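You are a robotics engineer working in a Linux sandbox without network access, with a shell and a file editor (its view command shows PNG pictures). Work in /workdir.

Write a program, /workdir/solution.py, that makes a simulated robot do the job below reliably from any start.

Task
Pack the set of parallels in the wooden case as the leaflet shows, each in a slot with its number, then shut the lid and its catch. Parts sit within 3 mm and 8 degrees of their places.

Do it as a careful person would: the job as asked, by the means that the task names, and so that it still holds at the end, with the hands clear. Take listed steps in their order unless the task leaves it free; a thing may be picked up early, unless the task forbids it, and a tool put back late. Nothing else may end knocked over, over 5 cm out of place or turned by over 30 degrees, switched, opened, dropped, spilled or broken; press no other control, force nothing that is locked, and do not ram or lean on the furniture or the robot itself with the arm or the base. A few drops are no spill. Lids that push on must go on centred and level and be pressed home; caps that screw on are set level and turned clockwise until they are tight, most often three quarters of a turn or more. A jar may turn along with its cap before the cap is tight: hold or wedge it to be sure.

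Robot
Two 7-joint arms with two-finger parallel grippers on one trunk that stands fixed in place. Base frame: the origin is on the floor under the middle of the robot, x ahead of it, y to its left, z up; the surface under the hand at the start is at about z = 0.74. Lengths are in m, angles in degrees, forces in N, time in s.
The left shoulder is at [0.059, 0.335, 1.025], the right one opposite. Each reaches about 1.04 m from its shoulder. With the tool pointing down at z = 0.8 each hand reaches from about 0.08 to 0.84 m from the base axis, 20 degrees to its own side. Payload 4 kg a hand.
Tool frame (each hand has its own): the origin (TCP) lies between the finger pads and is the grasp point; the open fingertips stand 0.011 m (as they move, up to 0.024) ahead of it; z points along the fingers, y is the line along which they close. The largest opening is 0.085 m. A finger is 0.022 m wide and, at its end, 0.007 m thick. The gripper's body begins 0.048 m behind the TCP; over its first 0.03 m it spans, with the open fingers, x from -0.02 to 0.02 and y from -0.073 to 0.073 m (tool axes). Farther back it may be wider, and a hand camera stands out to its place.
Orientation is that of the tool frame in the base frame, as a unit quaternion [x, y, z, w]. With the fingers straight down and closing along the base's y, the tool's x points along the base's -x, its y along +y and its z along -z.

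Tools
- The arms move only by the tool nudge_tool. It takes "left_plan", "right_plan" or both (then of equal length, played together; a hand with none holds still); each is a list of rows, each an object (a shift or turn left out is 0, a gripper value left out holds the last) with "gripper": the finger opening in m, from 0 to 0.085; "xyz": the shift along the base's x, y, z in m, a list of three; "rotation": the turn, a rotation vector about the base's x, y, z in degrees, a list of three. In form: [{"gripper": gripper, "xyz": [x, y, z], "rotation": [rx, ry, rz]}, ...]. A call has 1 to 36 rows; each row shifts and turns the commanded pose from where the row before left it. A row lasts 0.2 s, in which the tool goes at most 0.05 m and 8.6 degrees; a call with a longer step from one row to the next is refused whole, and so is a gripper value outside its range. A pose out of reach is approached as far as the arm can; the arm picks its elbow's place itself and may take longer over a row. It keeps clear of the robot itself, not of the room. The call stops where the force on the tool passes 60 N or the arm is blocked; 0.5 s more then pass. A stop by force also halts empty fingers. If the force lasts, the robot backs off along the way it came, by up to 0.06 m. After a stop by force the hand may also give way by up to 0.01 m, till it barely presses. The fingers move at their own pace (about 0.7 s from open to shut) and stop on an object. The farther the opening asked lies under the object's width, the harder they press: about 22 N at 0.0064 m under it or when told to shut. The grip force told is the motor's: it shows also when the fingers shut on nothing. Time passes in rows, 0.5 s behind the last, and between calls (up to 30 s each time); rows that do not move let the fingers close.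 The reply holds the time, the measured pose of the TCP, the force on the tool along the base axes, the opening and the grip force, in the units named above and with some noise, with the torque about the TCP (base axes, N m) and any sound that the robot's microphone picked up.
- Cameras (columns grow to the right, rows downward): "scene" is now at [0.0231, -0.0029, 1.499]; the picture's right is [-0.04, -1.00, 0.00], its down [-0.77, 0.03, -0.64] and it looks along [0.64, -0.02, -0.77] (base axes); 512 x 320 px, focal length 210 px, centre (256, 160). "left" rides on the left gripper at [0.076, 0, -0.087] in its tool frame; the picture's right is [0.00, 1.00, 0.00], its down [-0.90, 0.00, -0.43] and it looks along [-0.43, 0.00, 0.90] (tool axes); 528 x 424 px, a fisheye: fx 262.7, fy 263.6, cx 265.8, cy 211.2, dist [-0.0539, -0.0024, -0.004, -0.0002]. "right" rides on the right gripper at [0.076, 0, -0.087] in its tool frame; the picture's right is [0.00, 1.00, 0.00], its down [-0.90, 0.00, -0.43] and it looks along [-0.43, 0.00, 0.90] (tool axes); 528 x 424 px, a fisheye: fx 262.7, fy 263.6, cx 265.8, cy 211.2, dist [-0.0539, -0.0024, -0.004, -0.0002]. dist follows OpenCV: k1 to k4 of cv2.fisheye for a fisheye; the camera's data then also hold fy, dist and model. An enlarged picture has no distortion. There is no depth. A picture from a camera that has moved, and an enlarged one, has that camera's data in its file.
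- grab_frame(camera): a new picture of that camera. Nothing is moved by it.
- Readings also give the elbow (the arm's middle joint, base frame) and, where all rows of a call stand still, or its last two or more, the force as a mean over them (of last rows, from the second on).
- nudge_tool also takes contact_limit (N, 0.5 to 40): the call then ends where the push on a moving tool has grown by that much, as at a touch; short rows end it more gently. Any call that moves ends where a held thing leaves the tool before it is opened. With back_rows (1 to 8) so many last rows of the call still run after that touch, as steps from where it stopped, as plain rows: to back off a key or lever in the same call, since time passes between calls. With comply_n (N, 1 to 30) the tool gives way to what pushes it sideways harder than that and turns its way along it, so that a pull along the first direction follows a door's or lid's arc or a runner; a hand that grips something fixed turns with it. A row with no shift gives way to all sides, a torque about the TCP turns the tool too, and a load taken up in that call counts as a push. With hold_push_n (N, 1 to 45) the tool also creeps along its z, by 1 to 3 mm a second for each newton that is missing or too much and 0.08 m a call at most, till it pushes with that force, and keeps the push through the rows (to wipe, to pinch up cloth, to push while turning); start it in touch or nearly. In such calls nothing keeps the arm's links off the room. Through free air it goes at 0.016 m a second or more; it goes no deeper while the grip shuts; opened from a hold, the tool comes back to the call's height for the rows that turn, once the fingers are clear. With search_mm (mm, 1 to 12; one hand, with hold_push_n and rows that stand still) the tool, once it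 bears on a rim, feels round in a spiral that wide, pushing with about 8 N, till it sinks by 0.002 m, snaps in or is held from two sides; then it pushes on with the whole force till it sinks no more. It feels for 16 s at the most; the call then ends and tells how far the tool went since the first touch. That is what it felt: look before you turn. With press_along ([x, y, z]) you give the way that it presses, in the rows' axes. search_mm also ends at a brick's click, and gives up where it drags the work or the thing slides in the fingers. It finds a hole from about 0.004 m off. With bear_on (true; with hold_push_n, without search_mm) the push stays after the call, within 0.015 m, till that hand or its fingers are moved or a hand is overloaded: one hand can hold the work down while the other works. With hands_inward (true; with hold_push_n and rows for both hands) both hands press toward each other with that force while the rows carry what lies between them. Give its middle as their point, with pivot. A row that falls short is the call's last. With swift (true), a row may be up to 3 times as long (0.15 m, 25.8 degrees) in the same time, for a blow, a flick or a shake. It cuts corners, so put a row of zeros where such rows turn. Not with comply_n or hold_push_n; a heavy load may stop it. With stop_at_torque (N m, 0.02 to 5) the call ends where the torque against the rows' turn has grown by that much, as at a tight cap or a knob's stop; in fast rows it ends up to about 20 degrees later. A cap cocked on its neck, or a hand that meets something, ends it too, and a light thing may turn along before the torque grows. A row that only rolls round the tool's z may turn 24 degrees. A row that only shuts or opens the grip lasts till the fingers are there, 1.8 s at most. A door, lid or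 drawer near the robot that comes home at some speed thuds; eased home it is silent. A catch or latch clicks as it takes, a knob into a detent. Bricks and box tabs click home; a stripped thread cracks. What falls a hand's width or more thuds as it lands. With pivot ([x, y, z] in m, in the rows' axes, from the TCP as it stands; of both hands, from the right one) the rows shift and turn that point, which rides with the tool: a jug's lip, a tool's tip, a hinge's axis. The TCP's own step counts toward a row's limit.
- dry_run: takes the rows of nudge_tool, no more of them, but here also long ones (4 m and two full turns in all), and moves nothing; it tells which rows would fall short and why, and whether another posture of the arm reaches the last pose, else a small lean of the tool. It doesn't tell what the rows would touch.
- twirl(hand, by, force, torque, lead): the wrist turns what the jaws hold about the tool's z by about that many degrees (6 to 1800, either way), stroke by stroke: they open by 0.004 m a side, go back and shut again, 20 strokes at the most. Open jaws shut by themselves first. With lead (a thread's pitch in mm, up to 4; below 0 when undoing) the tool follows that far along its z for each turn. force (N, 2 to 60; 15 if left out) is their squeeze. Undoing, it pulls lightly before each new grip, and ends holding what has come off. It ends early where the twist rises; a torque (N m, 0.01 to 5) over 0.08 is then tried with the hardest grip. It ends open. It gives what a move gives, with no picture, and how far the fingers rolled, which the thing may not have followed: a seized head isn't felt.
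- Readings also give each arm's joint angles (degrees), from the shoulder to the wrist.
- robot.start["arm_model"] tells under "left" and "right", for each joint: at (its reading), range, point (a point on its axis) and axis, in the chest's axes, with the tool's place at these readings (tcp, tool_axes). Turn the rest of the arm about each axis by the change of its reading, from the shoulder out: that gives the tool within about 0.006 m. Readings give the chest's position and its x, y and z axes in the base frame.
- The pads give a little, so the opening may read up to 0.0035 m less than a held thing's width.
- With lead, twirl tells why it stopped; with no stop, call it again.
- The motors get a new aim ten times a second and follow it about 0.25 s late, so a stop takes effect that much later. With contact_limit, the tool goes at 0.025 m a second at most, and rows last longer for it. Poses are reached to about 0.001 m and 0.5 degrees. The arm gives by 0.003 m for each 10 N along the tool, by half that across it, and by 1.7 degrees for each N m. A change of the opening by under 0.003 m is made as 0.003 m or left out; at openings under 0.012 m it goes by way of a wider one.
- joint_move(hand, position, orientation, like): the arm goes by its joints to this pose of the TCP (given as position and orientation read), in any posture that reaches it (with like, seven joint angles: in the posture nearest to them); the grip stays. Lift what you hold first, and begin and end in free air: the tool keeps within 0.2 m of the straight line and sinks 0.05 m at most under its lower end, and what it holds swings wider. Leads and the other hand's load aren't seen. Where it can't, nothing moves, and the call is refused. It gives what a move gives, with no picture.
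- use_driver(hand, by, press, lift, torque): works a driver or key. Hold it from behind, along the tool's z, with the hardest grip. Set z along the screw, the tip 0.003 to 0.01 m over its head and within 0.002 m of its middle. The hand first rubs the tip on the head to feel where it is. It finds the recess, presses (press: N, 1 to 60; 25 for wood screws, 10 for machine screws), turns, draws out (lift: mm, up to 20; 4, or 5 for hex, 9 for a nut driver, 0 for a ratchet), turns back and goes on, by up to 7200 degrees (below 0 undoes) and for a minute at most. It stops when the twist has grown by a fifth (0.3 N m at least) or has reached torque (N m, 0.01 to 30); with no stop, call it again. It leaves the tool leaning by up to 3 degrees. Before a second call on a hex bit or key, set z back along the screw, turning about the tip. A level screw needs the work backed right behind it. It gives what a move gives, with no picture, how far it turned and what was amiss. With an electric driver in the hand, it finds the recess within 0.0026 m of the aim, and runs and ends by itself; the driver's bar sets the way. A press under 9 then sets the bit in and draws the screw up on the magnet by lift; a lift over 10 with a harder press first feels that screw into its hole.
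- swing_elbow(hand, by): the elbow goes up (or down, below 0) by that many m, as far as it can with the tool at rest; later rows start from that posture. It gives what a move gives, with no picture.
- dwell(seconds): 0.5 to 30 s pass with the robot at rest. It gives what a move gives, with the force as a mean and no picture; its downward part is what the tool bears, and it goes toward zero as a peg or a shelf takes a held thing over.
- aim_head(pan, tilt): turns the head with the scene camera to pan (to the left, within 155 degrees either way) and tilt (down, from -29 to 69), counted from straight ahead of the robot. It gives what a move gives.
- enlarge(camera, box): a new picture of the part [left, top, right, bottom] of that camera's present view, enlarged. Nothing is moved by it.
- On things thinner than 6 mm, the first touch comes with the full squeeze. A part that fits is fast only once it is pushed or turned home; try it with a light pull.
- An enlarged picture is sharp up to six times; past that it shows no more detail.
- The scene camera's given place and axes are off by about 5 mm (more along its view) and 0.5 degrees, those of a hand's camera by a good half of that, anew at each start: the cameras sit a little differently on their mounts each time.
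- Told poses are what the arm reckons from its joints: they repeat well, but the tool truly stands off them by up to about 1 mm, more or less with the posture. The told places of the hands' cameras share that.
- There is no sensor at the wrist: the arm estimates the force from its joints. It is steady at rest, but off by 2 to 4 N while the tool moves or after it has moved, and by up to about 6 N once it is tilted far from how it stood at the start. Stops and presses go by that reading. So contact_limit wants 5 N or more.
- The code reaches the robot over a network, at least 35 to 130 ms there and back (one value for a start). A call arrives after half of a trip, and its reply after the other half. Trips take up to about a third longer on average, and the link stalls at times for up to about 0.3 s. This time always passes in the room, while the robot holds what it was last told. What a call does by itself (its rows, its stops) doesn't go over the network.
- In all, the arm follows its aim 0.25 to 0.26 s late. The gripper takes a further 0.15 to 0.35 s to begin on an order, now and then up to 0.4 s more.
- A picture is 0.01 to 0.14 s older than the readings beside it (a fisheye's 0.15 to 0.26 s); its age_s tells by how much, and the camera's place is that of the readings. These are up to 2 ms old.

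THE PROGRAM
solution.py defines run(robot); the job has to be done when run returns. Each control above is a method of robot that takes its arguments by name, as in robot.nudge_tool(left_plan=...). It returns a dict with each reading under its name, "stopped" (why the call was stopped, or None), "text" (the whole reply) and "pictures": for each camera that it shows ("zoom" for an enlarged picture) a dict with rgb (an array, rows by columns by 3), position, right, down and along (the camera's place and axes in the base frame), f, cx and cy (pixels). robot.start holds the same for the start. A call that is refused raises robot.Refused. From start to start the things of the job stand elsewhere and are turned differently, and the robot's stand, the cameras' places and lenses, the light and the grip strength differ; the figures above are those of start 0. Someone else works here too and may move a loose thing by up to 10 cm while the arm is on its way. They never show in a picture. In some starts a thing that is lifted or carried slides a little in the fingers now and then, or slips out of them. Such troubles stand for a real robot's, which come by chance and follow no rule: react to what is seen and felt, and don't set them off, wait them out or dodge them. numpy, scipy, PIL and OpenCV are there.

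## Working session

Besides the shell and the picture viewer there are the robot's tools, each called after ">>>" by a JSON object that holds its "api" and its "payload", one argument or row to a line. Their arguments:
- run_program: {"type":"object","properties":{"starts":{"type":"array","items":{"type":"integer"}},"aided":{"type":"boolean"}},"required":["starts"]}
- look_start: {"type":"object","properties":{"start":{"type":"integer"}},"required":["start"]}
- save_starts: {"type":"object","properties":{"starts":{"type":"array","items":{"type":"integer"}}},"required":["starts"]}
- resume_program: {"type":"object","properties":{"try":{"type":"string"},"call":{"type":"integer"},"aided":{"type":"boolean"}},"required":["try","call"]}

Start 0 reads:
time_s: 0.0
left_position: [0.4785, 0.2581, 1.0271]
left_orientation: [-0.001, 1.0, 0.0, 0.001]
left_wrist_force: [0.0, 0.0, 0.0]
left_torque: [0.0, 0.0, 0.0]
left_grip_width: 0.0851
left_finger_force: 0.0
left_joint angles: [-8.4, 19.0, -24.9, 89.0, 8.2, 73.7, 162.3]
left_elbow: [0.1919, 0.3561, 1.424]
right_position: [0.5234, -0.1468, 1.0162]
right_orientation: [0.0, 1.0, 0.0, 0.0]
right_wrist_force: [0.0, 0.0, 0.0]
right_torque: [0.0, 0.0, 0.0]
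right_grip_width: 0.0851
right_finger_force: 0.2
right_joint angles: [-0.3, 32.1, -38.0, 75.2, 19.5, 79.1, 143.0]
right_elbow: [0.2808, -0.338, 1.3829]
chest position: [0.0001, -0.0002, 1.0248]
chest axes: [[1.0, 0.0004, 0.0], [-0.0004, 1.0, 0.0], [0.0, 0.0, 1.0]]
head pan, tilt: [-2.1, 50.2]
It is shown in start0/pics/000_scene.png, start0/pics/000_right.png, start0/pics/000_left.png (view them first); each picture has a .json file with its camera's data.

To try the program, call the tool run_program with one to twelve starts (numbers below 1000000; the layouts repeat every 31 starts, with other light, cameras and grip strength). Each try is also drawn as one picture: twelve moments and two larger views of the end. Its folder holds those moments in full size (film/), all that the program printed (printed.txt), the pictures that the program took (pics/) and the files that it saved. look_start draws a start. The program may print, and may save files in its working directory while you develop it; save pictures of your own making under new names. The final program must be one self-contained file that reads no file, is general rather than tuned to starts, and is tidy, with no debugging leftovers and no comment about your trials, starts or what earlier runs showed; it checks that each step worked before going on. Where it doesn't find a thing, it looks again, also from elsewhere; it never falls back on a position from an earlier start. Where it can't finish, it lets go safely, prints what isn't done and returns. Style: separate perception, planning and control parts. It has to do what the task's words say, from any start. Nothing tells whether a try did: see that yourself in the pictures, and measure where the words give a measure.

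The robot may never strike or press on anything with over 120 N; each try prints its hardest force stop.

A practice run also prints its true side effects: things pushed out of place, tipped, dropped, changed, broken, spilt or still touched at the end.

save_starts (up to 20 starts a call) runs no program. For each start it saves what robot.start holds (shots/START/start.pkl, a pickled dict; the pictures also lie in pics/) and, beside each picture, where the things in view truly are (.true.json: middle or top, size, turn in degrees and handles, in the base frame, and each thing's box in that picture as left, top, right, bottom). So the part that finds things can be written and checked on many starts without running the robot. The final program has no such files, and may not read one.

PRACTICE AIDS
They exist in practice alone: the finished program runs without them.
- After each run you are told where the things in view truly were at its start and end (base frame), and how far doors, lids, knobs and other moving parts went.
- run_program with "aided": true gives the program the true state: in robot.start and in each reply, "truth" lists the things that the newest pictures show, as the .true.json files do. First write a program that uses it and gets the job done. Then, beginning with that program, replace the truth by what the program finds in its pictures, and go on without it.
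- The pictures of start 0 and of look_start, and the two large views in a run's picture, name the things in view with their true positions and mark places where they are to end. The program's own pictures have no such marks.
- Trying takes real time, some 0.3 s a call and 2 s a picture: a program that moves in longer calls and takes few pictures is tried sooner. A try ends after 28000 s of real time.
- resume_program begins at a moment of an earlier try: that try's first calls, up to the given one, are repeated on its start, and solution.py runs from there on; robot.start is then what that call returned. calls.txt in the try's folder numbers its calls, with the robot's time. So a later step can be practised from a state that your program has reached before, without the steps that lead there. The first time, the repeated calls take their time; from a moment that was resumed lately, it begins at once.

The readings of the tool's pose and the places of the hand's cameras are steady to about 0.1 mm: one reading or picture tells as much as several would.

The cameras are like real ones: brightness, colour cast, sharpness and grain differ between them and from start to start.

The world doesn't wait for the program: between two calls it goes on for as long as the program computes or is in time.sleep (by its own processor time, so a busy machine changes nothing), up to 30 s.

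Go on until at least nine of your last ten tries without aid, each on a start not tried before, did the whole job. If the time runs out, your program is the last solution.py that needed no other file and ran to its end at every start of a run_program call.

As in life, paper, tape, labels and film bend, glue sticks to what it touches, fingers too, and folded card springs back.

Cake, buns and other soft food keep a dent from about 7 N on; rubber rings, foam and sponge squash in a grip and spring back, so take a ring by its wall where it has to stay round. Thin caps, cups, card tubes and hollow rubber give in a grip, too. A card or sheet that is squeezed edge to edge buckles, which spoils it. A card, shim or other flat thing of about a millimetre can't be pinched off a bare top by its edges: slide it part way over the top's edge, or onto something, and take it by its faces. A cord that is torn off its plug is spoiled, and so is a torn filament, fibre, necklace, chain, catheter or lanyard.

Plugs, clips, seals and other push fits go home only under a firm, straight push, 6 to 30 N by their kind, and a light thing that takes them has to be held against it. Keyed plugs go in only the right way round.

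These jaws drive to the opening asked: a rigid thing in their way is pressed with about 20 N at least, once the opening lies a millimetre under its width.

```bash
cd /workdir; ls -laR . | head -50; cat start0/pics/*.json
```

```text
.:
total 16
drwxr-xr-x  4 agent agent 4096 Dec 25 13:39 .
drwxr-xr-x 22 root  root  4096 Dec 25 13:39 ..
drwxr-xr-x  2 agent agent 4096 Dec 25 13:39 pics
drwxr-xr-x  3 agent agent 4096 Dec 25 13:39 start0

./pics:
total 8
drwxr-xr-x 2 agent agent 4096 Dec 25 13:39 .
drwxr-xr-x 4 agent agent 4096 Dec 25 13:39 ..

./start0:
total 12
drwxr-xr-x 3 agent agent 4096 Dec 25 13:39 .
drwxr-xr-x 4 agent agent 4096 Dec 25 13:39 ..
drwxr-xr-x 2 agent agent 4096 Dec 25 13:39 pics

./start0/pics:
total 876
drwxr-xr-x 2 agent agent   4096 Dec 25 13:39 .
drwxr-xr-x 3 agent agent   4096 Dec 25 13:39 ..
-rw-r--r-- 1 agent agent    269 Jan  1  1970 000_left.json
-rw-r--r-- 1 agent agent 311968 Jan  1  1970 000_left.png
-rw-r--r-- 1 agent agent    272 Jan  1  1970 000_right.json
-rw-r--r-- 1 agent agent 281687 Jan  1  1970 000_right.png
-rw-r--r-- 1 agent agent    195 Jan  1  1970 000_scene.json
-rw-r--r-- 1 agent agent 274992 Jan  1  1970 000_scene.png
{"position": [0.403, 0.2599, 1.114], "right": [-0.0012, 1.0, 0.0005], "down": [0.9018, 0.0008, 0.4321], "along": [0.4321, 0.001, -0.9018], "f": 262.7, "cx": 265.8, "cy": 211.2, "fy": 263.6, "dist": [-0.0539, -0.0024, -0.004, -0.0002], "model": "fisheye", "age_s": 0.18}{"position": [0.4471, -0.147, 1.1028], "right": [0.0003, 1.0, 0.0015], "down": [0.9026, -0.001, 0.4304], "along": [0.4304, 0.0012, -0.9026], "f": 262.7, "cx": 265.8, "cy": 211.2, "fy": 263.6, "dist": [-0.0539, -0.0024, -0.004, -0.0002], "model": "fisheye", "age_s": 0.169}{"position": [0.0231, -0.0029, 1.499], "right": [-0.0361, -0.9993, 0.0], "down":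 [-0.7675, 0.0277, -0.6404], "along": [0.64, -0.0231, -0.768], "f": 210.2, "cx": 256.0, "cy": 160.0, "age_s": 0.02}
```

View /workdir/start0/pics/000_scene.png

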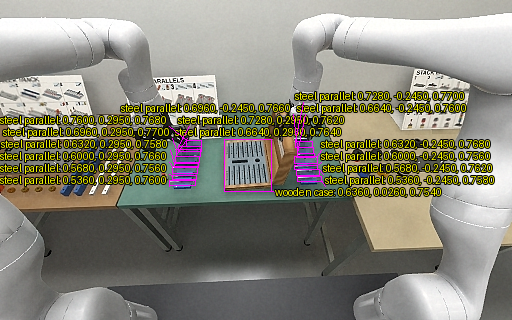

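View /workdir/start0/pics/000_right.png

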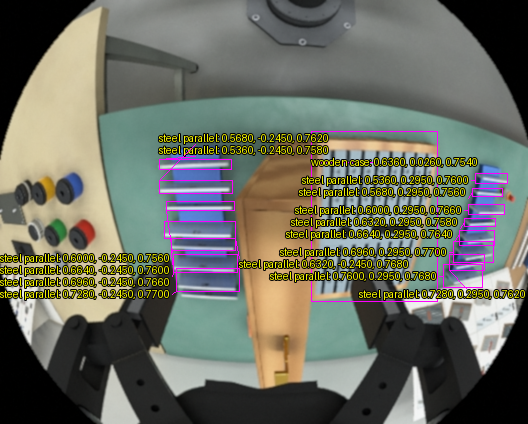

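View /workdir/start0/pics/000_left.png

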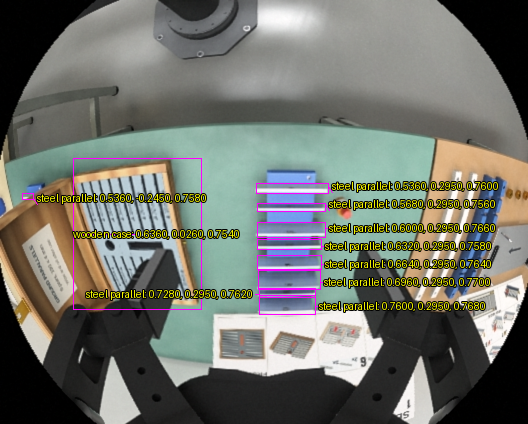

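>>> {"api": "save_starts", "payload": {
  "starts": [0,1,2,3,4,5,6,7,8,9,10,11,12,13,14,15,16,17,18,19]
}}

```text
shots/0: start.pkl, pics/000_scene.true.json, pics/000_right.true.json, pics/000_left.true.json
shots/1: start.pkl, pics/000_scene.true.json, pics/000_right.true.json, pics/000_left.true.json
shots/2: start.pkl, pics/000_scene.true.json, pics/000_right.true.json, pics/000_left.true.json
shots/3: start.pkl, pics/000_scene.true.json, pics/000_right.true.json, pics/000_left.true.json
shots/4: start.pkl, pics/000_scene.true.json, pics/000_right.true.json, pics/000_left.true.json
shots/5: start.pkl, pics/000_scene.true.json, pics/000_right.true.json, pics/000_left.true.json
shots/6: start.pkl, pics/000_scene.true.json, pics/000_right.true.json, pics/000_left.true.json
shots/7: start.pkl, pics/000_scene.true.json, pics/000_right.true.json, pics/000_left.true.json
shots/8: start.pkl, pics/000_scene.true.json, pics/000_right.true.json, pics/000_left.true.json
shots/9: start.pkl, pics/000_scene.true.json, pics/000_right.true.json, pics/000_left.true.json
shots/10: start.pkl, pics/000_scene.true.json, pics/000_right.true.json, pics/000_left.true.json
shots/11: start.pkl, pics/000_scene.true.json, pics/000_right.true.json, pics/000_left.true.json
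shots/12: start.pkl, pics/000_scene.true.json, pics/000_right.true.json, pics/000_left.true.json
shots/13: start.pkl, pics/000_scene.true.json, pics/000_right.true.json, pics/000_left.true.json
shots/14: start.pkl, pics/000_scene.true.json, pics/000_right.true.json, pics/000_left.true.json
shots/15: start.pkl, pics/000_scene.true.json, pics/000_right.true.json, pics/000_left.true.json
shots/16: start.pkl, pics/000_scene.true.json, pics/000_right.true.json, pics/000_left.true.json
shots/17: start.pkl, pics/000_scene.true.json, pics/000_right.true.json, pics/000_left.true.json
shots/18: start.pkl, pics/000_scene.true.json, pics/000_right.true.json, pics/000_left.true.json
shots/19: start.pkl, pics/000_scene.true.json, pics/000_right.true.json, pics/000_left.true.json
```

```bash
cd /workdir; ls -R shots | head -40; cat shots/0/pics/*scene*.true.json; nproc; free -g; python3 -c "import cv2, scipy, numpy, sys; print(cv2.__version__, scipy.__version__, numpy.__version__, sys.version)"; pip list 2>/dev/null
```

```text
shots:
0
1
10
11
12
13
14
15
16
17
18
19
2
3
4
5
6
7
8
9

shots/0:
pics
start.pkl

shots/0/pics:
000_left.json
000_left.png
000_left.true.json
000_right.json
000_right.png
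000_right.true.json
000_scene.json
000_scene.png
000_scene.true.json

shots/1:
pics
start.pkl
{"time_s": 0.0, "things": [{"name": "wooden case", "centre": [0.636, 0.026, 0.754], "size": [0.276, 0.201, 0.028], "yaw": -177.0, "tilt": 0, "foot_top_z": [0.74, 0.768], "box": [224, 139, 271, 191]}, {"name": "steel parallel", "centre": [0.536, 0.295, 0.76], "size": [0.1, 0.004, 0.026], "yaw": -90.0, "tilt": 0, "foot_top_z": [0.747, 0.773], "box": [169, 180, 195, 185]}, {"name": "steel parallel", "centre": [0.568, 0.295, 0.756], "size": [0.1, 0.004, 0.018], "yaw": -90.0, "tilt": 0, "foot_top_z": [0.747, 0.765], "box": [172, 175, 196, 179]}, {"name": "steel parallel", "centre": [0.6, 0.295, 0.766], "size": [0.1, 0.004, 0.038], "yaw": -90.0, "tilt": 0, "foot_top_z": [0.747, 0.785], "box": [172, 166, 197, 173]}, {"name": "steel parallel", "centre": [0.632, 0.295, 0.758], "size": [0.1, 0.004, 0.022], "yaw": -90.0, "tilt": 0, "foot_top_z": [0.747, 0.769], "box": [174, 163, 198, 167]}, {"name": "steel parallel", "centre": [0.664, 0.295, 0.764], "size": [0.1, 0.004, 0.034], "yaw": -90.0, "tilt": 0, "foot_top_z": [0.747, 0.781], "box": [175, 156, 199, 162]}, {"name": "steel parallel", "centre": [0.696, 0.295, 0.77], "size": [0.1, 0.004, 0.046], "yaw": -90.0, "tilt": 0, "foot_top_z": [0.747, 0.793], "box": [176, 149, 200, 156]}, {"name": "steel parallel", "centre": [0.728, 0.295, 0.762], "size": [0.1, 0.004, 0.03], "yaw": -90.0, "tilt": 0, "foot_top_z": [0.747, 0.777], "box": [178, 146, 201, 151]}, {"name": "steel parallel", "centre": [0.76, 0.295, 0.768], "size": [0.1, 0.004, 0.042], "yaw": -90.0, "tilt": 0, "foot_top_z": [0.747, 0.789], "box": [186, 140, 201, 146]}, {"name": "steel parallel", "centre": [0.536, -0.245, 0.758], "size": [0.1, 0.004, 0.022], "yaw": -90.0, "tilt": 0, "foot_top_z":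 [0.747, 0.769], "box": [297, 176, 321, 181]}, {"name": "steel parallel", "centre": [0.568, -0.245, 0.762], "size": [0.1, 0.004, 0.03], "yaw": -90.0, "tilt": 0, "foot_top_z": [0.747, 0.777], "box": [296, 169, 319, 175]}, {"name": "steel parallel", "centre": [0.6, -0.245, 0.756], "size": [0.1, 0.004, 0.018], "yaw": -90.0, "tilt": 0, "foot_top_z": [0.747, 0.765], "box": [294, 165, 317, 169]}, {"name": "steel parallel", "centre": [0.632, -0.245, 0.768], "size": [0.1, 0.004, 0.042], "yaw": -90.0, "tilt": 0, "foot_top_z": [0.747, 0.789], "box": [294, 156, 317, 163]}, {"name": "steel parallel", "centre": [0.664, -0.245, 0.76], "size": [0.1, 0.004, 0.026], "yaw": -90.0, "tilt": 0, "foot_top_z": [0.747, 0.773], "box": [297, 153, 314, 157]}, {"name": "steel parallel", "centre": [0.696, -0.245, 0.766], "size": [0.1, 0.004, 0.038], "yaw": -90.0, "tilt": 0, "foot_top_z": [0.747, 0.785], "box": [297, 147, 313, 153]}, {"name": "steel parallel", "centre": [0.728, -0.245, 0.77], "size": [0.1, 0.004, 0.046], "yaw": -90.0, "tilt": 0, "foot_top_z": [0.747, 0.793], "box": [295, 141, 312, 147]}]}2
               total        used        free      shared  buff/cache   available
Mem:               3           0           3           0           0           3
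Swap:              0           0           0
4.12.0 1.16.1 2.3.5 3.13.15 (main, Aug  5 2026, 12:25:43) [GCC 15.3.0]
```

```bash
cd /workdir; cat > /tmp/a.py <<'E'
import pickle, json, cv2, numpy as np
s=pickle.load(open('shots/0/start.pkl','rb'))
for k,v in s.items():
    if k!='pictures': print(k, v)
for k,v in s['pictures'].items(): print(k,{a:(b if a!='rgb' else b.shape) for a,b in v.items()})
for i in range(20):
    t=json.load(open(f'shots/{i}/pics/000_scene.true.json'))
    s=pickle.load(open(f'shots/{i}/start.pkl','rb'))
    print(i, s['left_position'], s['right_position'], s['chest position'])
    for th in t['things']:
        if th['name']!='steel parallel': print('  ',{k:v for k,v in th.items() if k!='box'})
    print('    ',[(th['centre'][0],th['centre'][1],round(th['size'][2]*1000),th['yaw']) for th in t['things'] if th['name']=='steel parallel'])
ims=[cv2.imread(f'shots/{i}/pics/000_scene.png')[60:240,106:406] for i in range(20)]
ims=[cv2.resize(i,None,fx=1.6,fy=1.6,interpolation=cv2.INTER_CUBIC) for i in ims]
cv2.imwrite('pics/scenes.png',np.vstack([np.hstack(ims[i*4:i*4+4]) for i in range(5)]))
E
python3 /tmp/a.py
```

```text
stopped None
text time_s: 0.0
left_position: [0.4785, 0.2581, 1.0271]
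left_orientation: [-0.001, 1.0, 0.0, 0.001]
left_wrist_force: [0.0, 0.0, 0.0]
left_torque: [0.0, 0.0, 0.0]
left_grip_width: 0.0851
left_finger_force: 0.0
left_joint angles: [-8.4, 19.0, -24.9, 89.0, 8.2, 73.7, 162.3]
left_elbow: [0.1919, 0.3561, 1.424]
right_position: [0.5234, -0.1468, 1.0162]
right_orientation: [0.0, 1.0, 0.0, 0.0]
right_wrist_force: [0.0, 0.0, 0.0]
right_torque: [0.0, 0.0, 0.0]
right_grip_width: 0.0851
right_finger_force: 0.2
right_joint angles: [-0.3, 32.1, -38.0, 75.2, 19.5, 79.1, 143.0]
right_elbow: [0.2808, -0.338, 1.3829]
chest position: [0.0001, -0.0002, 1.0248]
chest axes: [[1.0, 0.0004, 0.0], [-0.0004, 1.0, 0.0], [0.0, 0.0, 1.0]]
head pan, tilt: [-2.1, 50.2]
time_s 0.0
left_position [0.4785, 0.2581, 1.0271]
left_orientation [-0.001, 1.0, 0.0, 0.001]
left_wrist_force [0.0, 0.0, 0.0]
left_torque [0.0, 0.0, 0.0]
left_grip_width 0.0851
left_finger_force 0.0
left_joint angles [-8.4, 19.0, -24.9, 89.0, 8.2, 73.7, 162.3]
left_elbow [0.1919, 0.3561, 1.424]
right_position [0.5234, -0.1468, 1.0162]
right_orientation [0.0, 1.0, 0.0, 0.0]
right_wrist_force [0.0, 0.0, 0.0]
right_torque [0.0, 0.0, 0.0]
right_grip_width 0.0851
right_finger_force 0.2
right_joint angles [-0.3, 32.1, -38.0, 75.2, 19.5, 79.1, 143.0]
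right_elbow [0.2808, -0.338, 1.3829]
chest position [0.0001, -0.0002, 1.0248]
chest axes [[1.0, 0.0004, 0.0], [-0.0004, 1.0, 0.0], [0.0, 0.0, 1.0]]
head pan, tilt [-2.1, 50.2]
arm_model {'left': {'at': [-8.44, 19.0, -24.89, 89.01, 8.2, 73.7, 162.34], 'range': [[-175.0, 175.0], [-126.0, 126.0], [-175.0, 175.0], [2.0, 145.0], [-175.0, 175.0], [-117.0, 117.0], [-175.0, 175.0]], 'point': [[0.06, 0.33, -0.1284], [0.0592, 0.3353, 0.0], [0.126, 0.3517, 0.1989], [0.1921, 0.3556, 0.3987], [0.3813, 0.2892, 0.3414], [0.4782, 0.2583, 0.3119], [0.4784, 0.2581, 0.1444]], 'axis': [[0.0, 0.0, -1.0], [-0.1467, 0.9892, 0.0], [0.3221, 0.0478, 0.9455], [0.2606, 0.9557, -0.1371], [0.9156, -0.2896, -0.279], [0.3016, 0.9534, -0.0001], [0.0015, -0.0006, -1.0]], 'slides': [False, False, False, False, False, False, False], 'tcp': [0.4787, 0.258, 0.0024], 'tool_axes': [[-1.0, -0.0019, -0.0015], [-0.0019, 1.0, -0.0006], [0.0015, -0.0006, -1.0]]}, 'right': {'at': [-0.34, 32.13, -38.04, 75.25, 19.48, 79.09, 143.0], 'range': [[-175.0, 175.0], [-126.0, 126.0], [-175.0, 175.0], [2.0, 145.0], [-175.0, 175.0], [-117.0, 117.0], [-175.0, 175.0]], 'point': [[0.06, -0.33, -0.1284], [0.06, -0.3354, 0.0], [0.1718, -0.3424, 0.1782], [0.2804, -0.338, 0.3584], [0.4405, -0.2098, 0.321], [0.5234, -0.147, 0.301], [0.5233, -0.1469, 0.1335]], 'axis': [[0.0, 0.0, 1.0], [0.006, 1.0, 0.0], [-0.5318, 0.0032, -0.8469], [-0.5171, 0.7907, 0.3277], [-0.784, -0.5912, 0.1894], [-0.6021, 0.7984, 0.0002], [0.0002, -0.0001, 1.0]], 'slides': [False, False, False, False, False, False, False], 'tcp': [0.5233, -0.1468, -0.0085], 'tool_axes': [[-1.0, -0.0004, 0.0002], [-0.0004, 1.0, 0.0001], [-0.0002, 0.0001, -1.0]]}}
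scene {'position': array([ 0.0231, -0.0029,  1.499 ]), 'right': array([-0.0361, -0.9993,  0.    ]), 'down': array([-0.7675,  0.0277, -0.6404]), 'along': array([ 0.64  , -0.0231, -0.768 ]), 'f': 210.2, 'cx': 256.0, 'cy': 160.0, 'age_s': 0.02, 'rgb': (320, 512, 3)}
right {'position': array([ 0.4471, -0.147 ,  1.1028]), 'right': array([3.0e-04, 1.0e+00, 1.5e-03]), 'down': array([ 0.9026, -0.001 ,  0.4304]), 'along': array([ 0.4304,  0.0012, -0.9026]), 'f': 262.7, 'cx': 265.8, 'cy': 211.2, 'fy': 263.6, 'dist': array([-0.0539, -0.0024, -0.004 , -0.0002]), 'model': 'fisheye', 'age_s': 0.169, 'rgb': (424, 528, 3)}
left {'position': array([0.403 , 0.2599, 1.114 ]), 'right': array([-1.2e-03,  1.0e+00,  5.0e-04]), 'down': array([9.018e-01, 8.000e-04, 4.321e-01]), 'along': array([ 0.4321,  0.001 , -0.9018]), 'f': 262.7, 'cx': 265.8, 'cy': 211.2, 'fy': 263.6, 'dist': array([-0.0539, -0.0024, -0.004 , -0.0002]), 'model': 'fisheye', 'age_s': 0.18, 'rgb': (424, 528, 3)}
0 [0.4785, 0.2581, 1.0271] [0.5234, -0.1468, 1.0162] [0.0001, -0.0002, 1.0248]
   {'name': 'wooden case', 'centre': [0.636, 0.026, 0.754], 'size': [0.276, 0.201, 0.028], 'yaw': -177.0, 'tilt': 0, 'foot_top_z': [0.74, 0.768]}
     [(0.536, 0.295, 26, -90.0), (0.568, 0.295, 18, -90.0), (0.6, 0.295, 38, -90.0), (0.632, 0.295, 22, -90.0), (0.664, 0.295, 34, -90.0), (0.696, 0.295, 46, -90.0), (0.728, 0.295, 30, -90.0), (0.76, 0.295, 42, -90.0), (0.536, -0.245, 22, -90.0), (0.568, -0.245, 30, -90.0), (0.6, -0.245, 18, -90.0), (0.632, -0.245, 42, -90.0), (0.664, -0.245, 26, -90.0), (0.696, -0.245, 38, -90.0), (0.728, -0.245, 46, -90.0)]
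1 [0.5107, 0.1855, 0.9894] [0.5022, -0.2072, 1.0159] [-0.0, 0.0001, 1.0247]
   {'name': 'wooden case', 'centre': [0.679, -0.017, 0.754], 'size': [0.276, 0.201, 0.028], 'yaw': 82.0, 'tilt': 0, 'foot_top_z': [0.74, 0.768]}
     [(0.536, 0.245, 26, -90.0), (0.568, 0.245, 18, -90.0), (0.6, 0.245, 38, -90.0), (0.632, 0.245, 22, -90.0), (0.664, 0.245, 34, -90.0), (0.696, 0.245, 46, -90.0), (0.728, 0.245, 30, -90.0), (0.76, 0.245, 42, -90.0), (0.536, -0.295, 22, -90.0), (0.568, -0.295, 30, -90.0), (0.6, -0.295, 18, -90.0), (0.632, -0.295, 42, -90.0), (0.664, -0.295, 26, -90.0), (0.696, -0.295, 38, -90.0), (0.728, -0.295, 46, -90.0)]
2 [0.5022, 0.2069, 0.9898] [0.4879, -0.2396, 0.9872] [0.0001, -0.0, 1.0248]
   {'name': 'wooden case', 'centre': [0.676, 0.027, 0.754], 'size': [0.276, 0.201, 0.028], 'yaw': 79.0, 'tilt': 0, 'foot_top_z': [0.74, 0.768]}
     [(0.486, 0.295, 26, -90.0), (0.518, 0.295, 18, -90.0), (0.55, 0.295, 38, -90.0), (0.582, 0.295, 22, -90.0), (0.614, 0.295, 34, -90.0), (0.646, 0.295, 46, -90.0), (0.678, 0.295, 30, -90.0), (0.71, 0.295, 42, -90.0), (0.486, -0.245, 22, -90.0), (0.518, -0.245, 30, -90.0), (0.55, -0.245, 18, -90.0), (0.582, -0.245, 42, -90.0), (0.614, -0.245, 26, -90.0), (0.646, -0.245, 38, -90.0), (0.678, -0.245, 46, -90.0)]
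3 [0.4961, 0.221, 1.0424] [0.5167, -0.1682, 1.0196] [-0.0001, -0.0002, 1.0248]
   {'name': 'wooden case', 'centre': [0.68, 0.015, 0.754], 'size': [0.276, 0.201, 0.028], 'yaw': 36.0, 'tilt': 0, 'foot_top_z': [0.74, 0.768]}
     [(0.486, 0.295, 26, -90.0), (0.518, 0.295, 18, -90.0), (0.55, 0.295, 38, -90.0), (0.582, 0.295, 22, -90.0), (0.614, 0.295, 34, -90.0), (0.646, 0.295, 46, -90.0), (0.678, 0.295, 30, -90.0), (0.71, 0.295, 42, -90.0), (0.486, -0.245, 22, -90.0), (0.518, -0.245, 30, -90.0), (0.55, -0.245, 18, -90.0), (0.582, -0.245, 42, -90.0), (0.614, -0.245, 26, -90.0), (0.646, -0.245, 38, -90.0), (0.678, -0.245, 46, -90.0)]
4 [0.5104, 0.186, 1.019] [0.4977, -0.2178, 0.999] [-0.0001, 0.0003, 1.0249]
   {'name': 'wooden case', 'centre': [0.733, -0.041, 0.754], 'size': [0.276, 0.201, 0.028], 'yaw': 87.0, 'tilt': 0, 'foot_top_z': [0.74, 0.768]}
     [(0.486, 0.245, 26, -90.0), (0.518, 0.245, 18, -90.0), (0.55, 0.245, 38, -90.0), (0.582, 0.245, 22, -90.0), (0.614, 0.245, 34, -90.0), (0.646, 0.245, 46, -90.0), (0.678, 0.245, 30, -90.0), (0.71, 0.245, 42, -90.0), (0.486, -0.295, 22, -90.0), (0.518, -0.295, 30, -90.0), (0.55, -0.295, 18, -90.0), (0.582, -0.295, 42, -90.0), (0.614, -0.295, 26, -90.0), (0.646, -0.295, 38, -90.0), (0.678, -0.295, 46, -90.0)]
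5 [0.5366, 0.2915, 0.9866] [0.5328, -0.1061, 1.0049] [-0.0001, -0.0, 1.025]
   {'name': 'wooden case', 'centre': [0.692, 0.086, 0.754], 'size': [0.276, 0.201, 0.028], 'yaw': 178.0, 'tilt': 0, 'foot_top_z': [0.74, 0.768]}
     [(0.536, 0.345, 26, -90.0), (0.568, 0.345, 18, -90.0), (0.6, 0.345, 38, -90.0), (0.632, 0.345, 22, -90.0), (0.664, 0.345, 34, -90.0), (0.696, 0.345, 46, -90.0), (0.728, 0.345, 30, -90.0), (0.76, 0.345, 42, -90.0), (0.536, -0.195, 22, -90.0), (0.568, -0.195, 30, -90.0), (0.6, -0.195, 18, -90.0), (0.632, -0.195, 42, -90.0), (0.664, -0.195, 26, -90.0), (0.696, -0.195, 38, -90.0), (0.728, -0.195, 46, -90.0)]
6 [0.5003, 0.2122, 1.0337] [0.5032, -0.2047, 0.9979] [0.0002, 0.0, 1.0247]
   {'name': 'wooden case', 'centre': [0.669, -0.057, 0.754], 'size': [0.276, 0.201, 0.028], 'yaw': -2.0, 'tilt': 0, 'foot_top_z': [0.74, 0.768]}
     [(0.486, 0.295, 26, -90.0), (0.518, 0.295, 18, -90.0), (0.55, 0.295, 38, -90.0), (0.582, 0.295, 22, -90.0), (0.614, 0.295, 34, -90.0), (0.646, 0.295, 46, -90.0), (0.678, 0.295, 30, -90.0), (0.71, 0.295, 42, -90.0), (0.486, -0.245, 22, -90.0), (0.518, -0.245, 30, -90.0), (0.55, -0.245, 18, -90.0), (0.582, -0.245, 42, -90.0), (0.614, -0.245, 26, -90.0), (0.646, -0.245, 38, -90.0), (0.678, -0.245, 46, -90.0)]
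7 [0.5078, 0.1931, 1.0518] [0.4423, -0.1263, 1.0478] [0.0, -0.0, 1.0246]
   {'name': 'wooden case', 'centre': [0.62, 0.006, 0.754], 'size': [0.276, 0.201, 0.028], 'yaw': -12.0, 'tilt': 0, 'foot_top_z': [0.74, 0.768]}
     [(0.486, 0.295, 26, -90.0), (0.518, 0.295, 18, -90.0), (0.55, 0.295, 38, -90.0), (0.582, 0.295, 22, -90.0), (0.614, 0.295, 34, -90.0), (0.646, 0.295, 46, -90.0), (0.678, 0.295, 30, -90.0), (0.71, 0.295, 42, -90.0), (0.486, -0.245, 22, -90.0), (0.518, -0.245, 30, -90.0), (0.55, -0.245, 18, -90.0), (0.582, -0.245, 42, -90.0), (0.614, -0.245, 26, -90.0), (0.646, -0.245, 38, -90.0), (0.678, -0.245, 46, -90.0)]
8 [0.5148, 0.175, 1.028] [0.4685, -0.2755, 1.0126] [-0.0001, -0.0001, 1.0249]
   {'name': 'wooden case', 'centre': [0.722, -0.113, 0.754], 'size': [0.276, 0.201, 0.028], 'yaw': 150.0, 'tilt': 0, 'foot_top_z': [0.74, 0.768]}
     [(0.486, 0.195, 26, -90.0), (0.518, 0.195, 18, -90.0), (0.55, 0.195, 38, -90.0), (0.582, 0.195, 22, -90.0), (0.614, 0.195, 34, -90.0), (0.646, 0.195, 46, -90.0), (0.678, 0.195, 30, -90.0), (0.71, 0.195, 42, -90.0), (0.486, -0.345, 22, -90.0), (0.518, -0.345, 30, -90.0), (0.55, -0.345, 18, -90.0), (0.582, -0.345, 42, -90.0), (0.614, -0.345, 26, -90.0), (0.646, -0.345, 38, -90.0), (0.678, -0.345, 46, -90.0)]
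9 [0.4887, 0.2376, 0.9862] [0.4423, -0.1243, 1.0761] [-0.0, 0.0, 1.0247]
   {'name': 'wooden case', 'centre': [0.62, 0.036, 0.754], 'size': [0.276, 0.201, 0.028], 'yaw': -172.0, 'tilt': 0, 'foot_top_z': [0.74, 0.768]}
     [(0.486, 0.295, 26, -90.0), (0.518, 0.295, 18, -90.0), (0.55, 0.295, 38, -90.0), (0.582, 0.295, 22, -90.0), (0.614, 0.295, 34, -90.0), (0.646, 0.295, 46, -90.0), (0.678, 0.295, 30, -90.0), (0.71, 0.295, 42, -90.0), (0.486, -0.245, 22, -90.0), (0.518, -0.245, 30, -90.0), (0.55, -0.245, 18, -90.0), (0.582, -0.245, 42, -90.0), (0.614, -0.245, 26, -90.0), (0.646, -0.245, 38, -90.0), (0.678, -0.245, 46, -90.0)]
10 [0.5078, 0.1939, 1.0] [0.4343, -0.1496, 1.0874] [0.0001, 0.0, 1.0247]
   {'name': 'wooden case', 'centre': [0.684, -0.003, 0.754], 'size': [0.276, 0.201, 0.028], 'yaw': 165.0, 'tilt': 0, 'foot_top_z': [0.74, 0.768]}
     [(0.486, 0.295, 26, -90.0), (0.518, 0.295, 18, -90.0), (0.55, 0.295, 38, -90.0), (0.582, 0.295, 22, -90.0), (0.614, 0.295, 34, -90.0), (0.646, 0.295, 46, -90.0), (0.678, 0.295, 30, -90.0), (0.71, 0.295, 42, -90.0), (0.486, -0.245, 22, -90.0), (0.518, -0.245, 30, -90.0), (0.55, -0.245, 18, -90.0), (0.582, -0.245, 42, -90.0), (0.614, -0.245, 26, -90.0), (0.646, -0.245, 38, -90.0), (0.678, -0.245, 46, -90.0)]
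11 [0.4949, 0.2232, 1.0093] [0.5264, -0.1365, 1.011] [0.0, -0.0002, 1.0247]
   {'name': 'wooden case', 'centre': [0.616, 0.033, 0.754], 'size': [0.276, 0.201, 0.028], 'yaw': 170.0, 'tilt': 0, 'foot_top_z': [0.74, 0.768]}
     [(0.486, 0.345, 26, -90.0), (0.518, 0.345, 18, -90.0), (0.55, 0.345, 38, -90.0), (0.582, 0.345, 22, -90.0), (0.614, 0.345, 34, -90.0), (0.646, 0.345, 46, -90.0), (0.678, 0.345, 30, -90.0), (0.71, 0.345, 42, -90.0), (0.486, -0.195, 22, -90.0), (0.518, -0.195, 30, -90.0), (0.55, -0.195, 18, -90.0), (0.582, -0.195, 42, -90.0), (0.614, -0.195, 26, -90.0), (0.646, -0.195, 38, -90.0), (0.678, -0.195, 46, -90.0)]
12 [0.4318, 0.1577, 1.0575] [0.51, -0.1864, 1.0082] [0.0, -0.0001, 1.0249]
   {'name': 'wooden case', 'centre': [0.597, -0.014, 0.754], 'size': [0.276, 0.201, 0.028], 'yaw': -7.0, 'tilt': 0, 'foot_top_z': [0.74, 0.768]}
     [(0.486, 0.295, 26, -90.0), (0.518, 0.295, 18, -90.0), (0.55, 0.295, 38, -90.0), (0.582, 0.295, 22, -90.0), (0.614, 0.295, 34, -90.0), (0.646, 0.295, 46, -90.0), (0.678, 0.295, 30, -90.0), (0.71, 0.295, 42, -90.0), (0.486, -0.245, 22, -90.0), (0.518, -0.245, 30, -90.0), (0.55, -0.245, 18, -90.0), (0.582, -0.245, 42, -90.0), (0.614, -0.245, 26, -90.0), (0.646, -0.245, 38, -90.0), (0.678, -0.245, 46, -90.0)]
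13 [0.4832, 0.2486, 1.062] [0.4997, -0.2147, 0.9954] [-0.0001, 0.0, 1.0248]
   {'name': 'wooden case', 'centre': [0.664, 0.036, 0.754], 'size': [0.276, 0.201, 0.028], 'yaw': 176.0, 'tilt': 0, 'foot_top_z': [0.74, 0.768]}
     [(0.486, 0.295, 26, -90.0), (0.518, 0.295, 18, -90.0), (0.55, 0.295, 38, -90.0), (0.582, 0.295, 22, -90.0), (0.614, 0.295, 34, -90.0), (0.646, 0.295, 46, -90.0), (0.678, 0.295, 30, -90.0), (0.71, 0.295, 42, -90.0), (0.486, -0.245, 22, -90.0), (0.518, -0.245, 30, -90.0), (0.55, -0.245, 18, -90.0), (0.582, -0.245, 42, -90.0), (0.614, -0.245, 26, -90.0), (0.646, -0.245, 38, -90.0), (0.678, -0.245, 46, -90.0)]
14 [0.4997, 0.2138, 1.0245] [0.4952, -0.222, 1.0343] [0.0, -0.0001, 1.0248]
   {'name': 'wooden case', 'centre': [0.636, -0.011, 0.754], 'size': [0.276, 0.201, 0.028], 'yaw': 103.0, 'tilt': 0, 'foot_top_z': [0.74, 0.768]}
     [(0.486, 0.295, 26, -90.0), (0.518, 0.295, 18, -90.0), (0.55, 0.295, 38, -90.0), (0.582, 0.295, 22, -90.0), (0.614, 0.295, 34, -90.0), (0.646, 0.295, 46, -90.0), (0.678, 0.295, 30, -90.0), (0.71, 0.295, 42, -90.0), (0.486, -0.245, 22, -90.0), (0.518, -0.245, 30, -90.0), (0.55, -0.245, 18, -90.0), (0.582, -0.245, 42, -90.0), (0.614, -0.245, 26, -90.0), (0.646, -0.245, 38, -90.0), (0.678, -0.245, 46, -90.0)]
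15 [0.46, 0.2891, 1.0674] [0.4421, -0.127, 1.0504] [0.0, 0.0001, 1.0246]
   {'name': 'wooden case', 'centre': [0.609, 0.131, 0.754], 'size': [0.276, 0.201, 0.028], 'yaw': 93.0, 'tilt': 0, 'foot_top_z': [0.74, 0.768]}
     [(0.486, 0.345, 26, -90.0), (0.518, 0.345, 18, -90.0), (0.55, 0.345, 38, -90.0), (0.582, 0.345, 22, -90.0), (0.614, 0.345, 34, -90.0), (0.646, 0.345, 46, -90.0), (0.678, 0.345, 30, -90.0), (0.71, 0.345, 42, -90.0), (0.486, -0.195, 22, -90.0), (0.518, -0.195, 30, -90.0), (0.55, -0.195, 18, -90.0), (0.582, -0.195, 42, -90.0), (0.614, -0.195, 26, -90.0), (0.646, -0.195, 38, -90.0), (0.678, -0.195, 46, -90.0)]
16 [0.4926, 0.2294, 1.0682] [0.4222, -0.1823, 1.0737] [0.0, 0.0001, 1.0247]
   {'name': 'wooden case', 'centre': [0.629, -0.021, 0.754], 'size': [0.276, 0.201, 0.028], 'yaw': -25.0, 'tilt': 0, 'foot_top_z': [0.74, 0.768]}
     [(0.486, 0.295, 26, -90.0), (0.518, 0.295, 18, -90.0), (0.55, 0.295, 38, -90.0), (0.582, 0.295, 22, -90.0), (0.614, 0.295, 34, -90.0), (0.646, 0.295, 46, -90.0), (0.678, 0.295, 30, -90.0), (0.71, 0.295, 42, -90.0), (0.486, -0.245, 22, -90.0), (0.518, -0.245, 30, -90.0), (0.55, -0.245, 18, -90.0), (0.582, -0.245, 42, -90.0), (0.614, -0.245, 26, -90.0), (0.646, -0.245, 38, -90.0), (0.678, -0.245, 46, -90.0)]
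17 [0.4613, 0.2875, 1.0822] [0.4324, -0.1565, 1.0834] [0.0002, 0.0, 1.0246]
   {'name': 'wooden case', 'centre': [0.704, 0.065, 0.754], 'size': [0.276, 0.201, 0.028], 'yaw': 28.0, 'tilt': 0, 'foot_top_z': [0.74, 0.768]}
     [(0.486, 0.345, 26, -90.0), (0.518, 0.345, 18, -90.0), (0.55, 0.345, 38, -90.0), (0.582, 0.345, 22, -90.0), (0.614, 0.345, 34, -90.0), (0.646, 0.345, 46, -90.0), (0.678, 0.345, 30, -90.0), (0.71, 0.345, 42, -90.0), (0.486, -0.195, 22, -90.0), (0.518, -0.195, 30, -90.0), (0.55, -0.195, 18, -90.0), (0.582, -0.195, 42, -90.0), (0.614, -0.195, 26, -90.0), (0.646, -0.195, 38, -90.0), (0.678, -0.195, 46, -90.0)]
18 [0.4229, 0.1813, 1.0797] [0.4987, -0.2165, 1.0603] [-0.0001, 0.0001, 1.025]
   {'name': 'wooden case', 'centre': [0.638, -0.013, 0.754], 'size': [0.276, 0.201, 0.028], 'yaw': 179.0, 'tilt': 0, 'foot_top_z': [0.74, 0.768]}
     [(0.486, 0.245, 26, -90.0), (0.518, 0.245, 18, -90.0), (0.55, 0.245, 38, -90.0), (0.582, 0.245, 22, -90.0), (0.614, 0.245, 34, -90.0), (0.646, 0.245, 46, -90.0), (0.678, 0.245, 30, -90.0), (0.71, 0.245, 42, -90.0), (0.486, -0.295, 22, -90.0), (0.518, -0.295, 30, -90.0), (0.55, -0.295, 18, -90.0), (0.582, -0.295, 42, -90.0), (0.614, -0.295, 26, -90.0), (0.646, -0.295, 38, -90.0), (0.678, -0.295, 46, -90.0)]
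19 [0.4983, 0.2149, 1.0386] [0.4983, -0.2179, 1.0092] [0.0, 0.0, 1.0249]
   {'name': 'wooden case', 'centre': [0.774, -0.021, 0.754], 'size': [0.276, 0.201, 0.028], 'yaw': 102.0, 'tilt': 0, 'foot_top_z': [0.74, 0.768]}
     [(0.486, 0.245, 26, -90.0), (0.518, 0.245, 18, -90.0), (0.55, 0.245, 38, -90.0), (0.582, 0.245, 22, -90.0), (0.614, 0.245, 34, -90.0), (0.646, 0.245, 46, -90.0), (0.678, 0.245, 30, -90.0), (0.71, 0.245, 42, -90.0), (0.486, -0.295, 22, -90.0), (0.518, -0.295, 30, -90.0), (0.55, -0.295, 18, -90.0), (0.582, -0.295, 42, -90.0), (0.614, -0.295, 26, -90.0), (0.646, -0.295, 38, -90.0), (0.678, -0.295, 46, -90.0)]
```

View /workdir/pics/scenes.png

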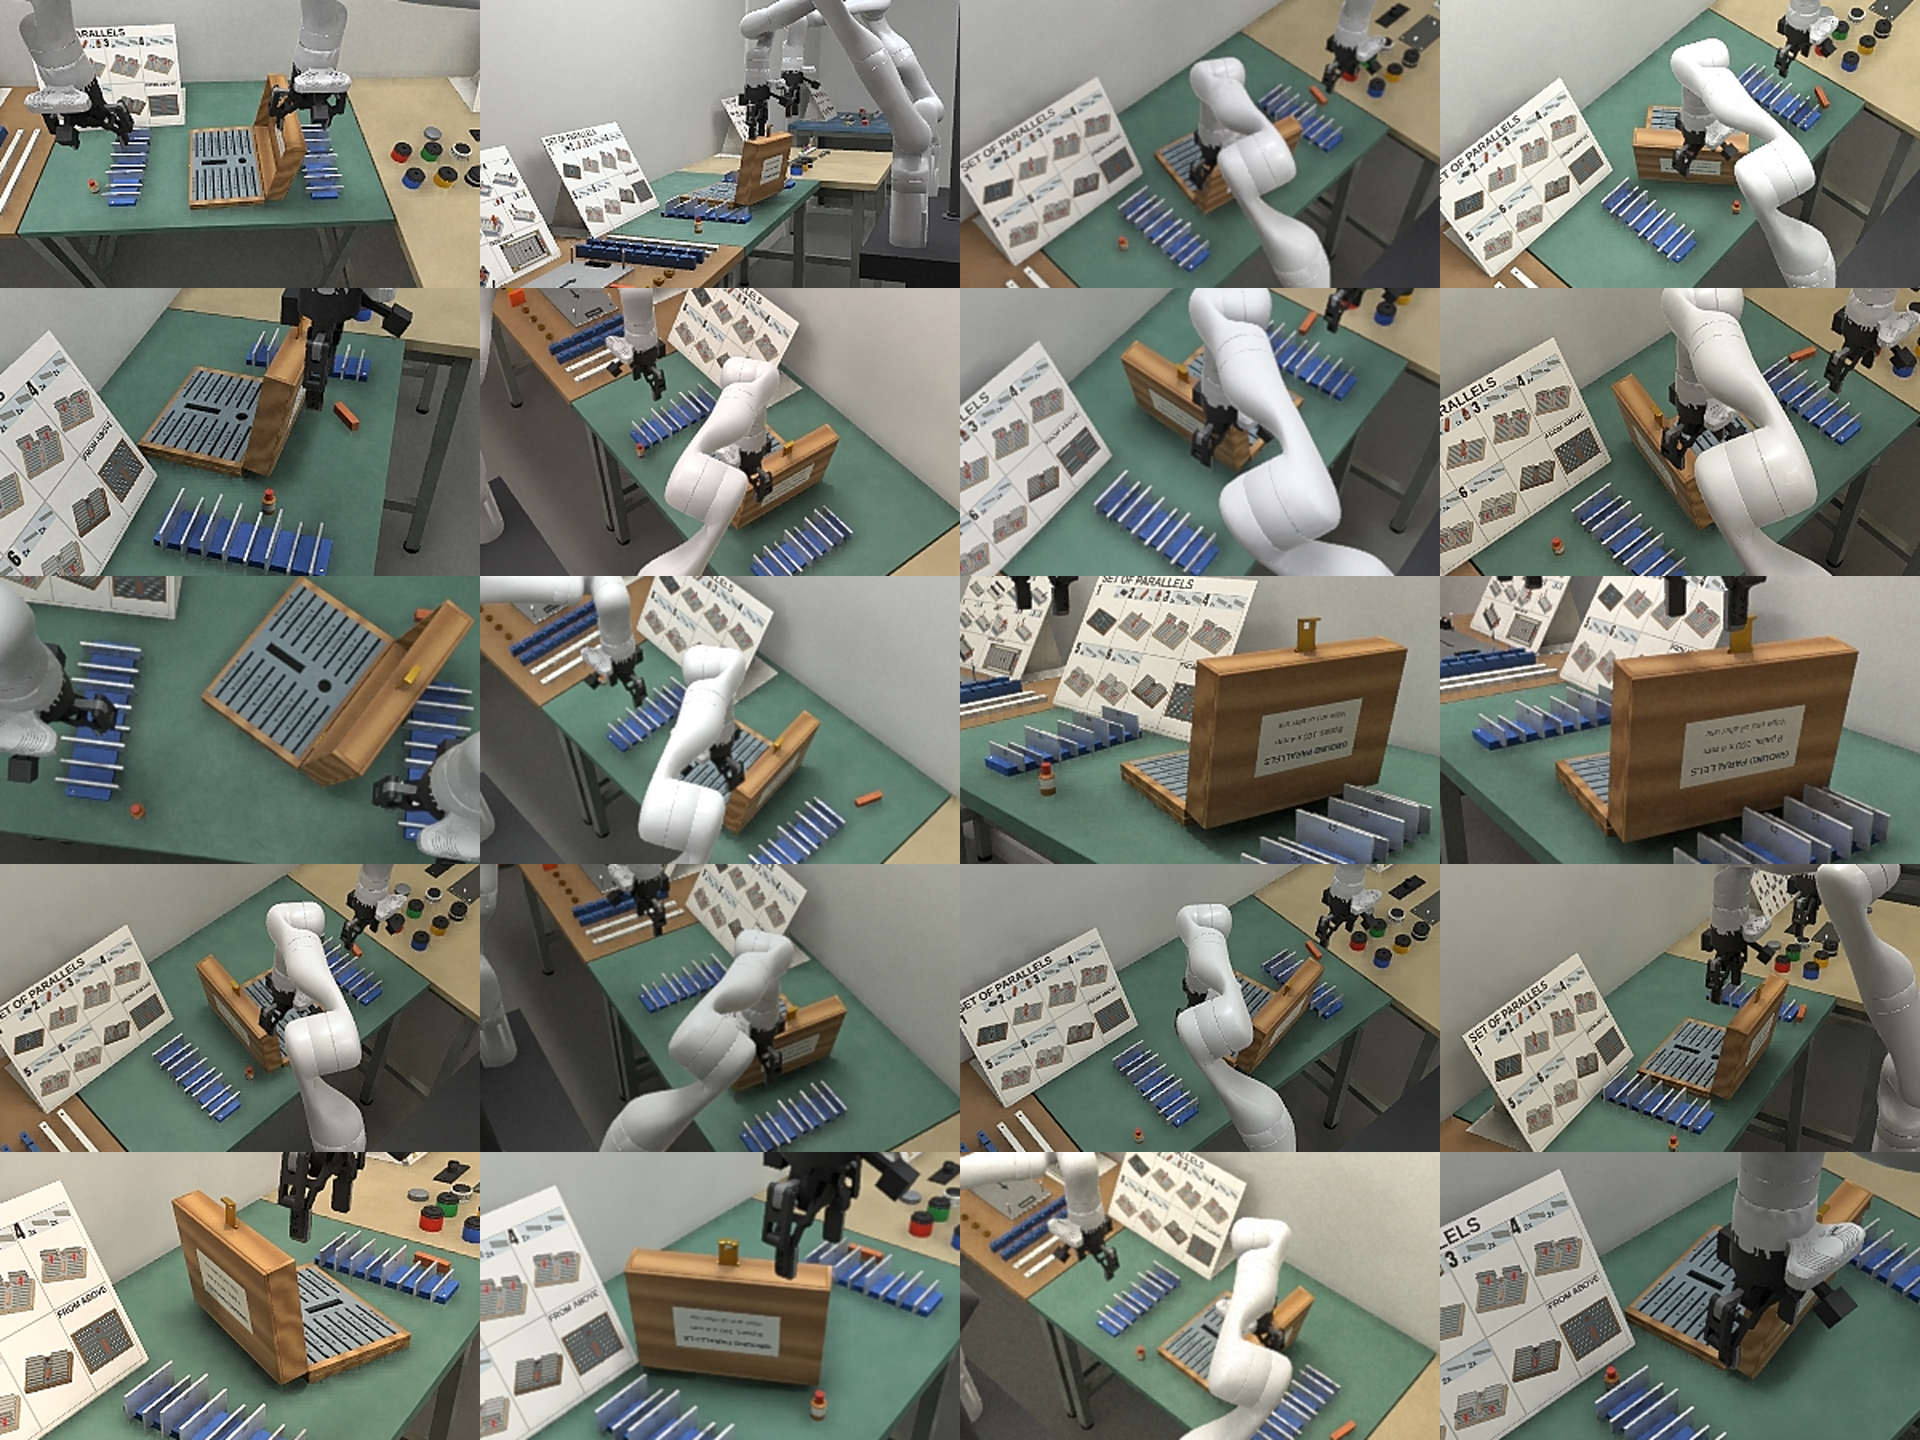

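>>> {"api": "save_starts", "payload": {
  "starts": [20,21,22,23,24,25,26,27,28,29,30,31,32,33,62]
}}

```text
shots/20: start.pkl, pics/000_scene.true.json, pics/000_right.true.json, pics/000_left.true.json
shots/21: start.pkl, pics/000_scene.true.json, pics/000_right.true.json, pics/000_left.true.json
shots/22: start.pkl, pics/000_scene.true.json, pics/000_right.true.json, pics/000_left.true.json
shots/23: start.pkl, pics/000_scene.true.json, pics/000_right.true.json, pics/000_left.true.json
shots/24: start.pkl, pics/000_scene.true.json, pics/000_right.true.json, pics/000_left.true.json
shots/25: start.pkl, pics/000_scene.true.json, pics/000_right.true.json, pics/000_left.true.json
shots/26: start.pkl, pics/000_scene.true.json, pics/000_right.true.json, pics/000_left.true.json
shots/27: start.pkl, pics/000_scene.true.json, pics/000_right.true.json, pics/000_left.true.json
shots/28: start.pkl, pics/000_scene.true.json, pics/000_right.true.json, pics/000_left.true.json
shots/29: start.pkl, pics/000_scene.true.json, pics/000_right.true.json, pics/000_left.true.json
shots/30: start.pkl, pics/000_scene.true.json, pics/000_right.true.json, pics/000_left.true.json
shots/31: start.pkl, pics/000_scene.true.json, pics/000_right.true.json, pics/000_left.true.json
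shots/32: start.pkl, pics/000_scene.true.json, pics/000_right.true.json, pics/000_left.true.json
shots/33: start.pkl, pics/000_scene.true.json, pics/000_right.true.json, pics/000_left.true.json
shots/62: start.pkl, pics/000_scene.true.json, pics/000_right.true.json, pics/000_left.true.json
```

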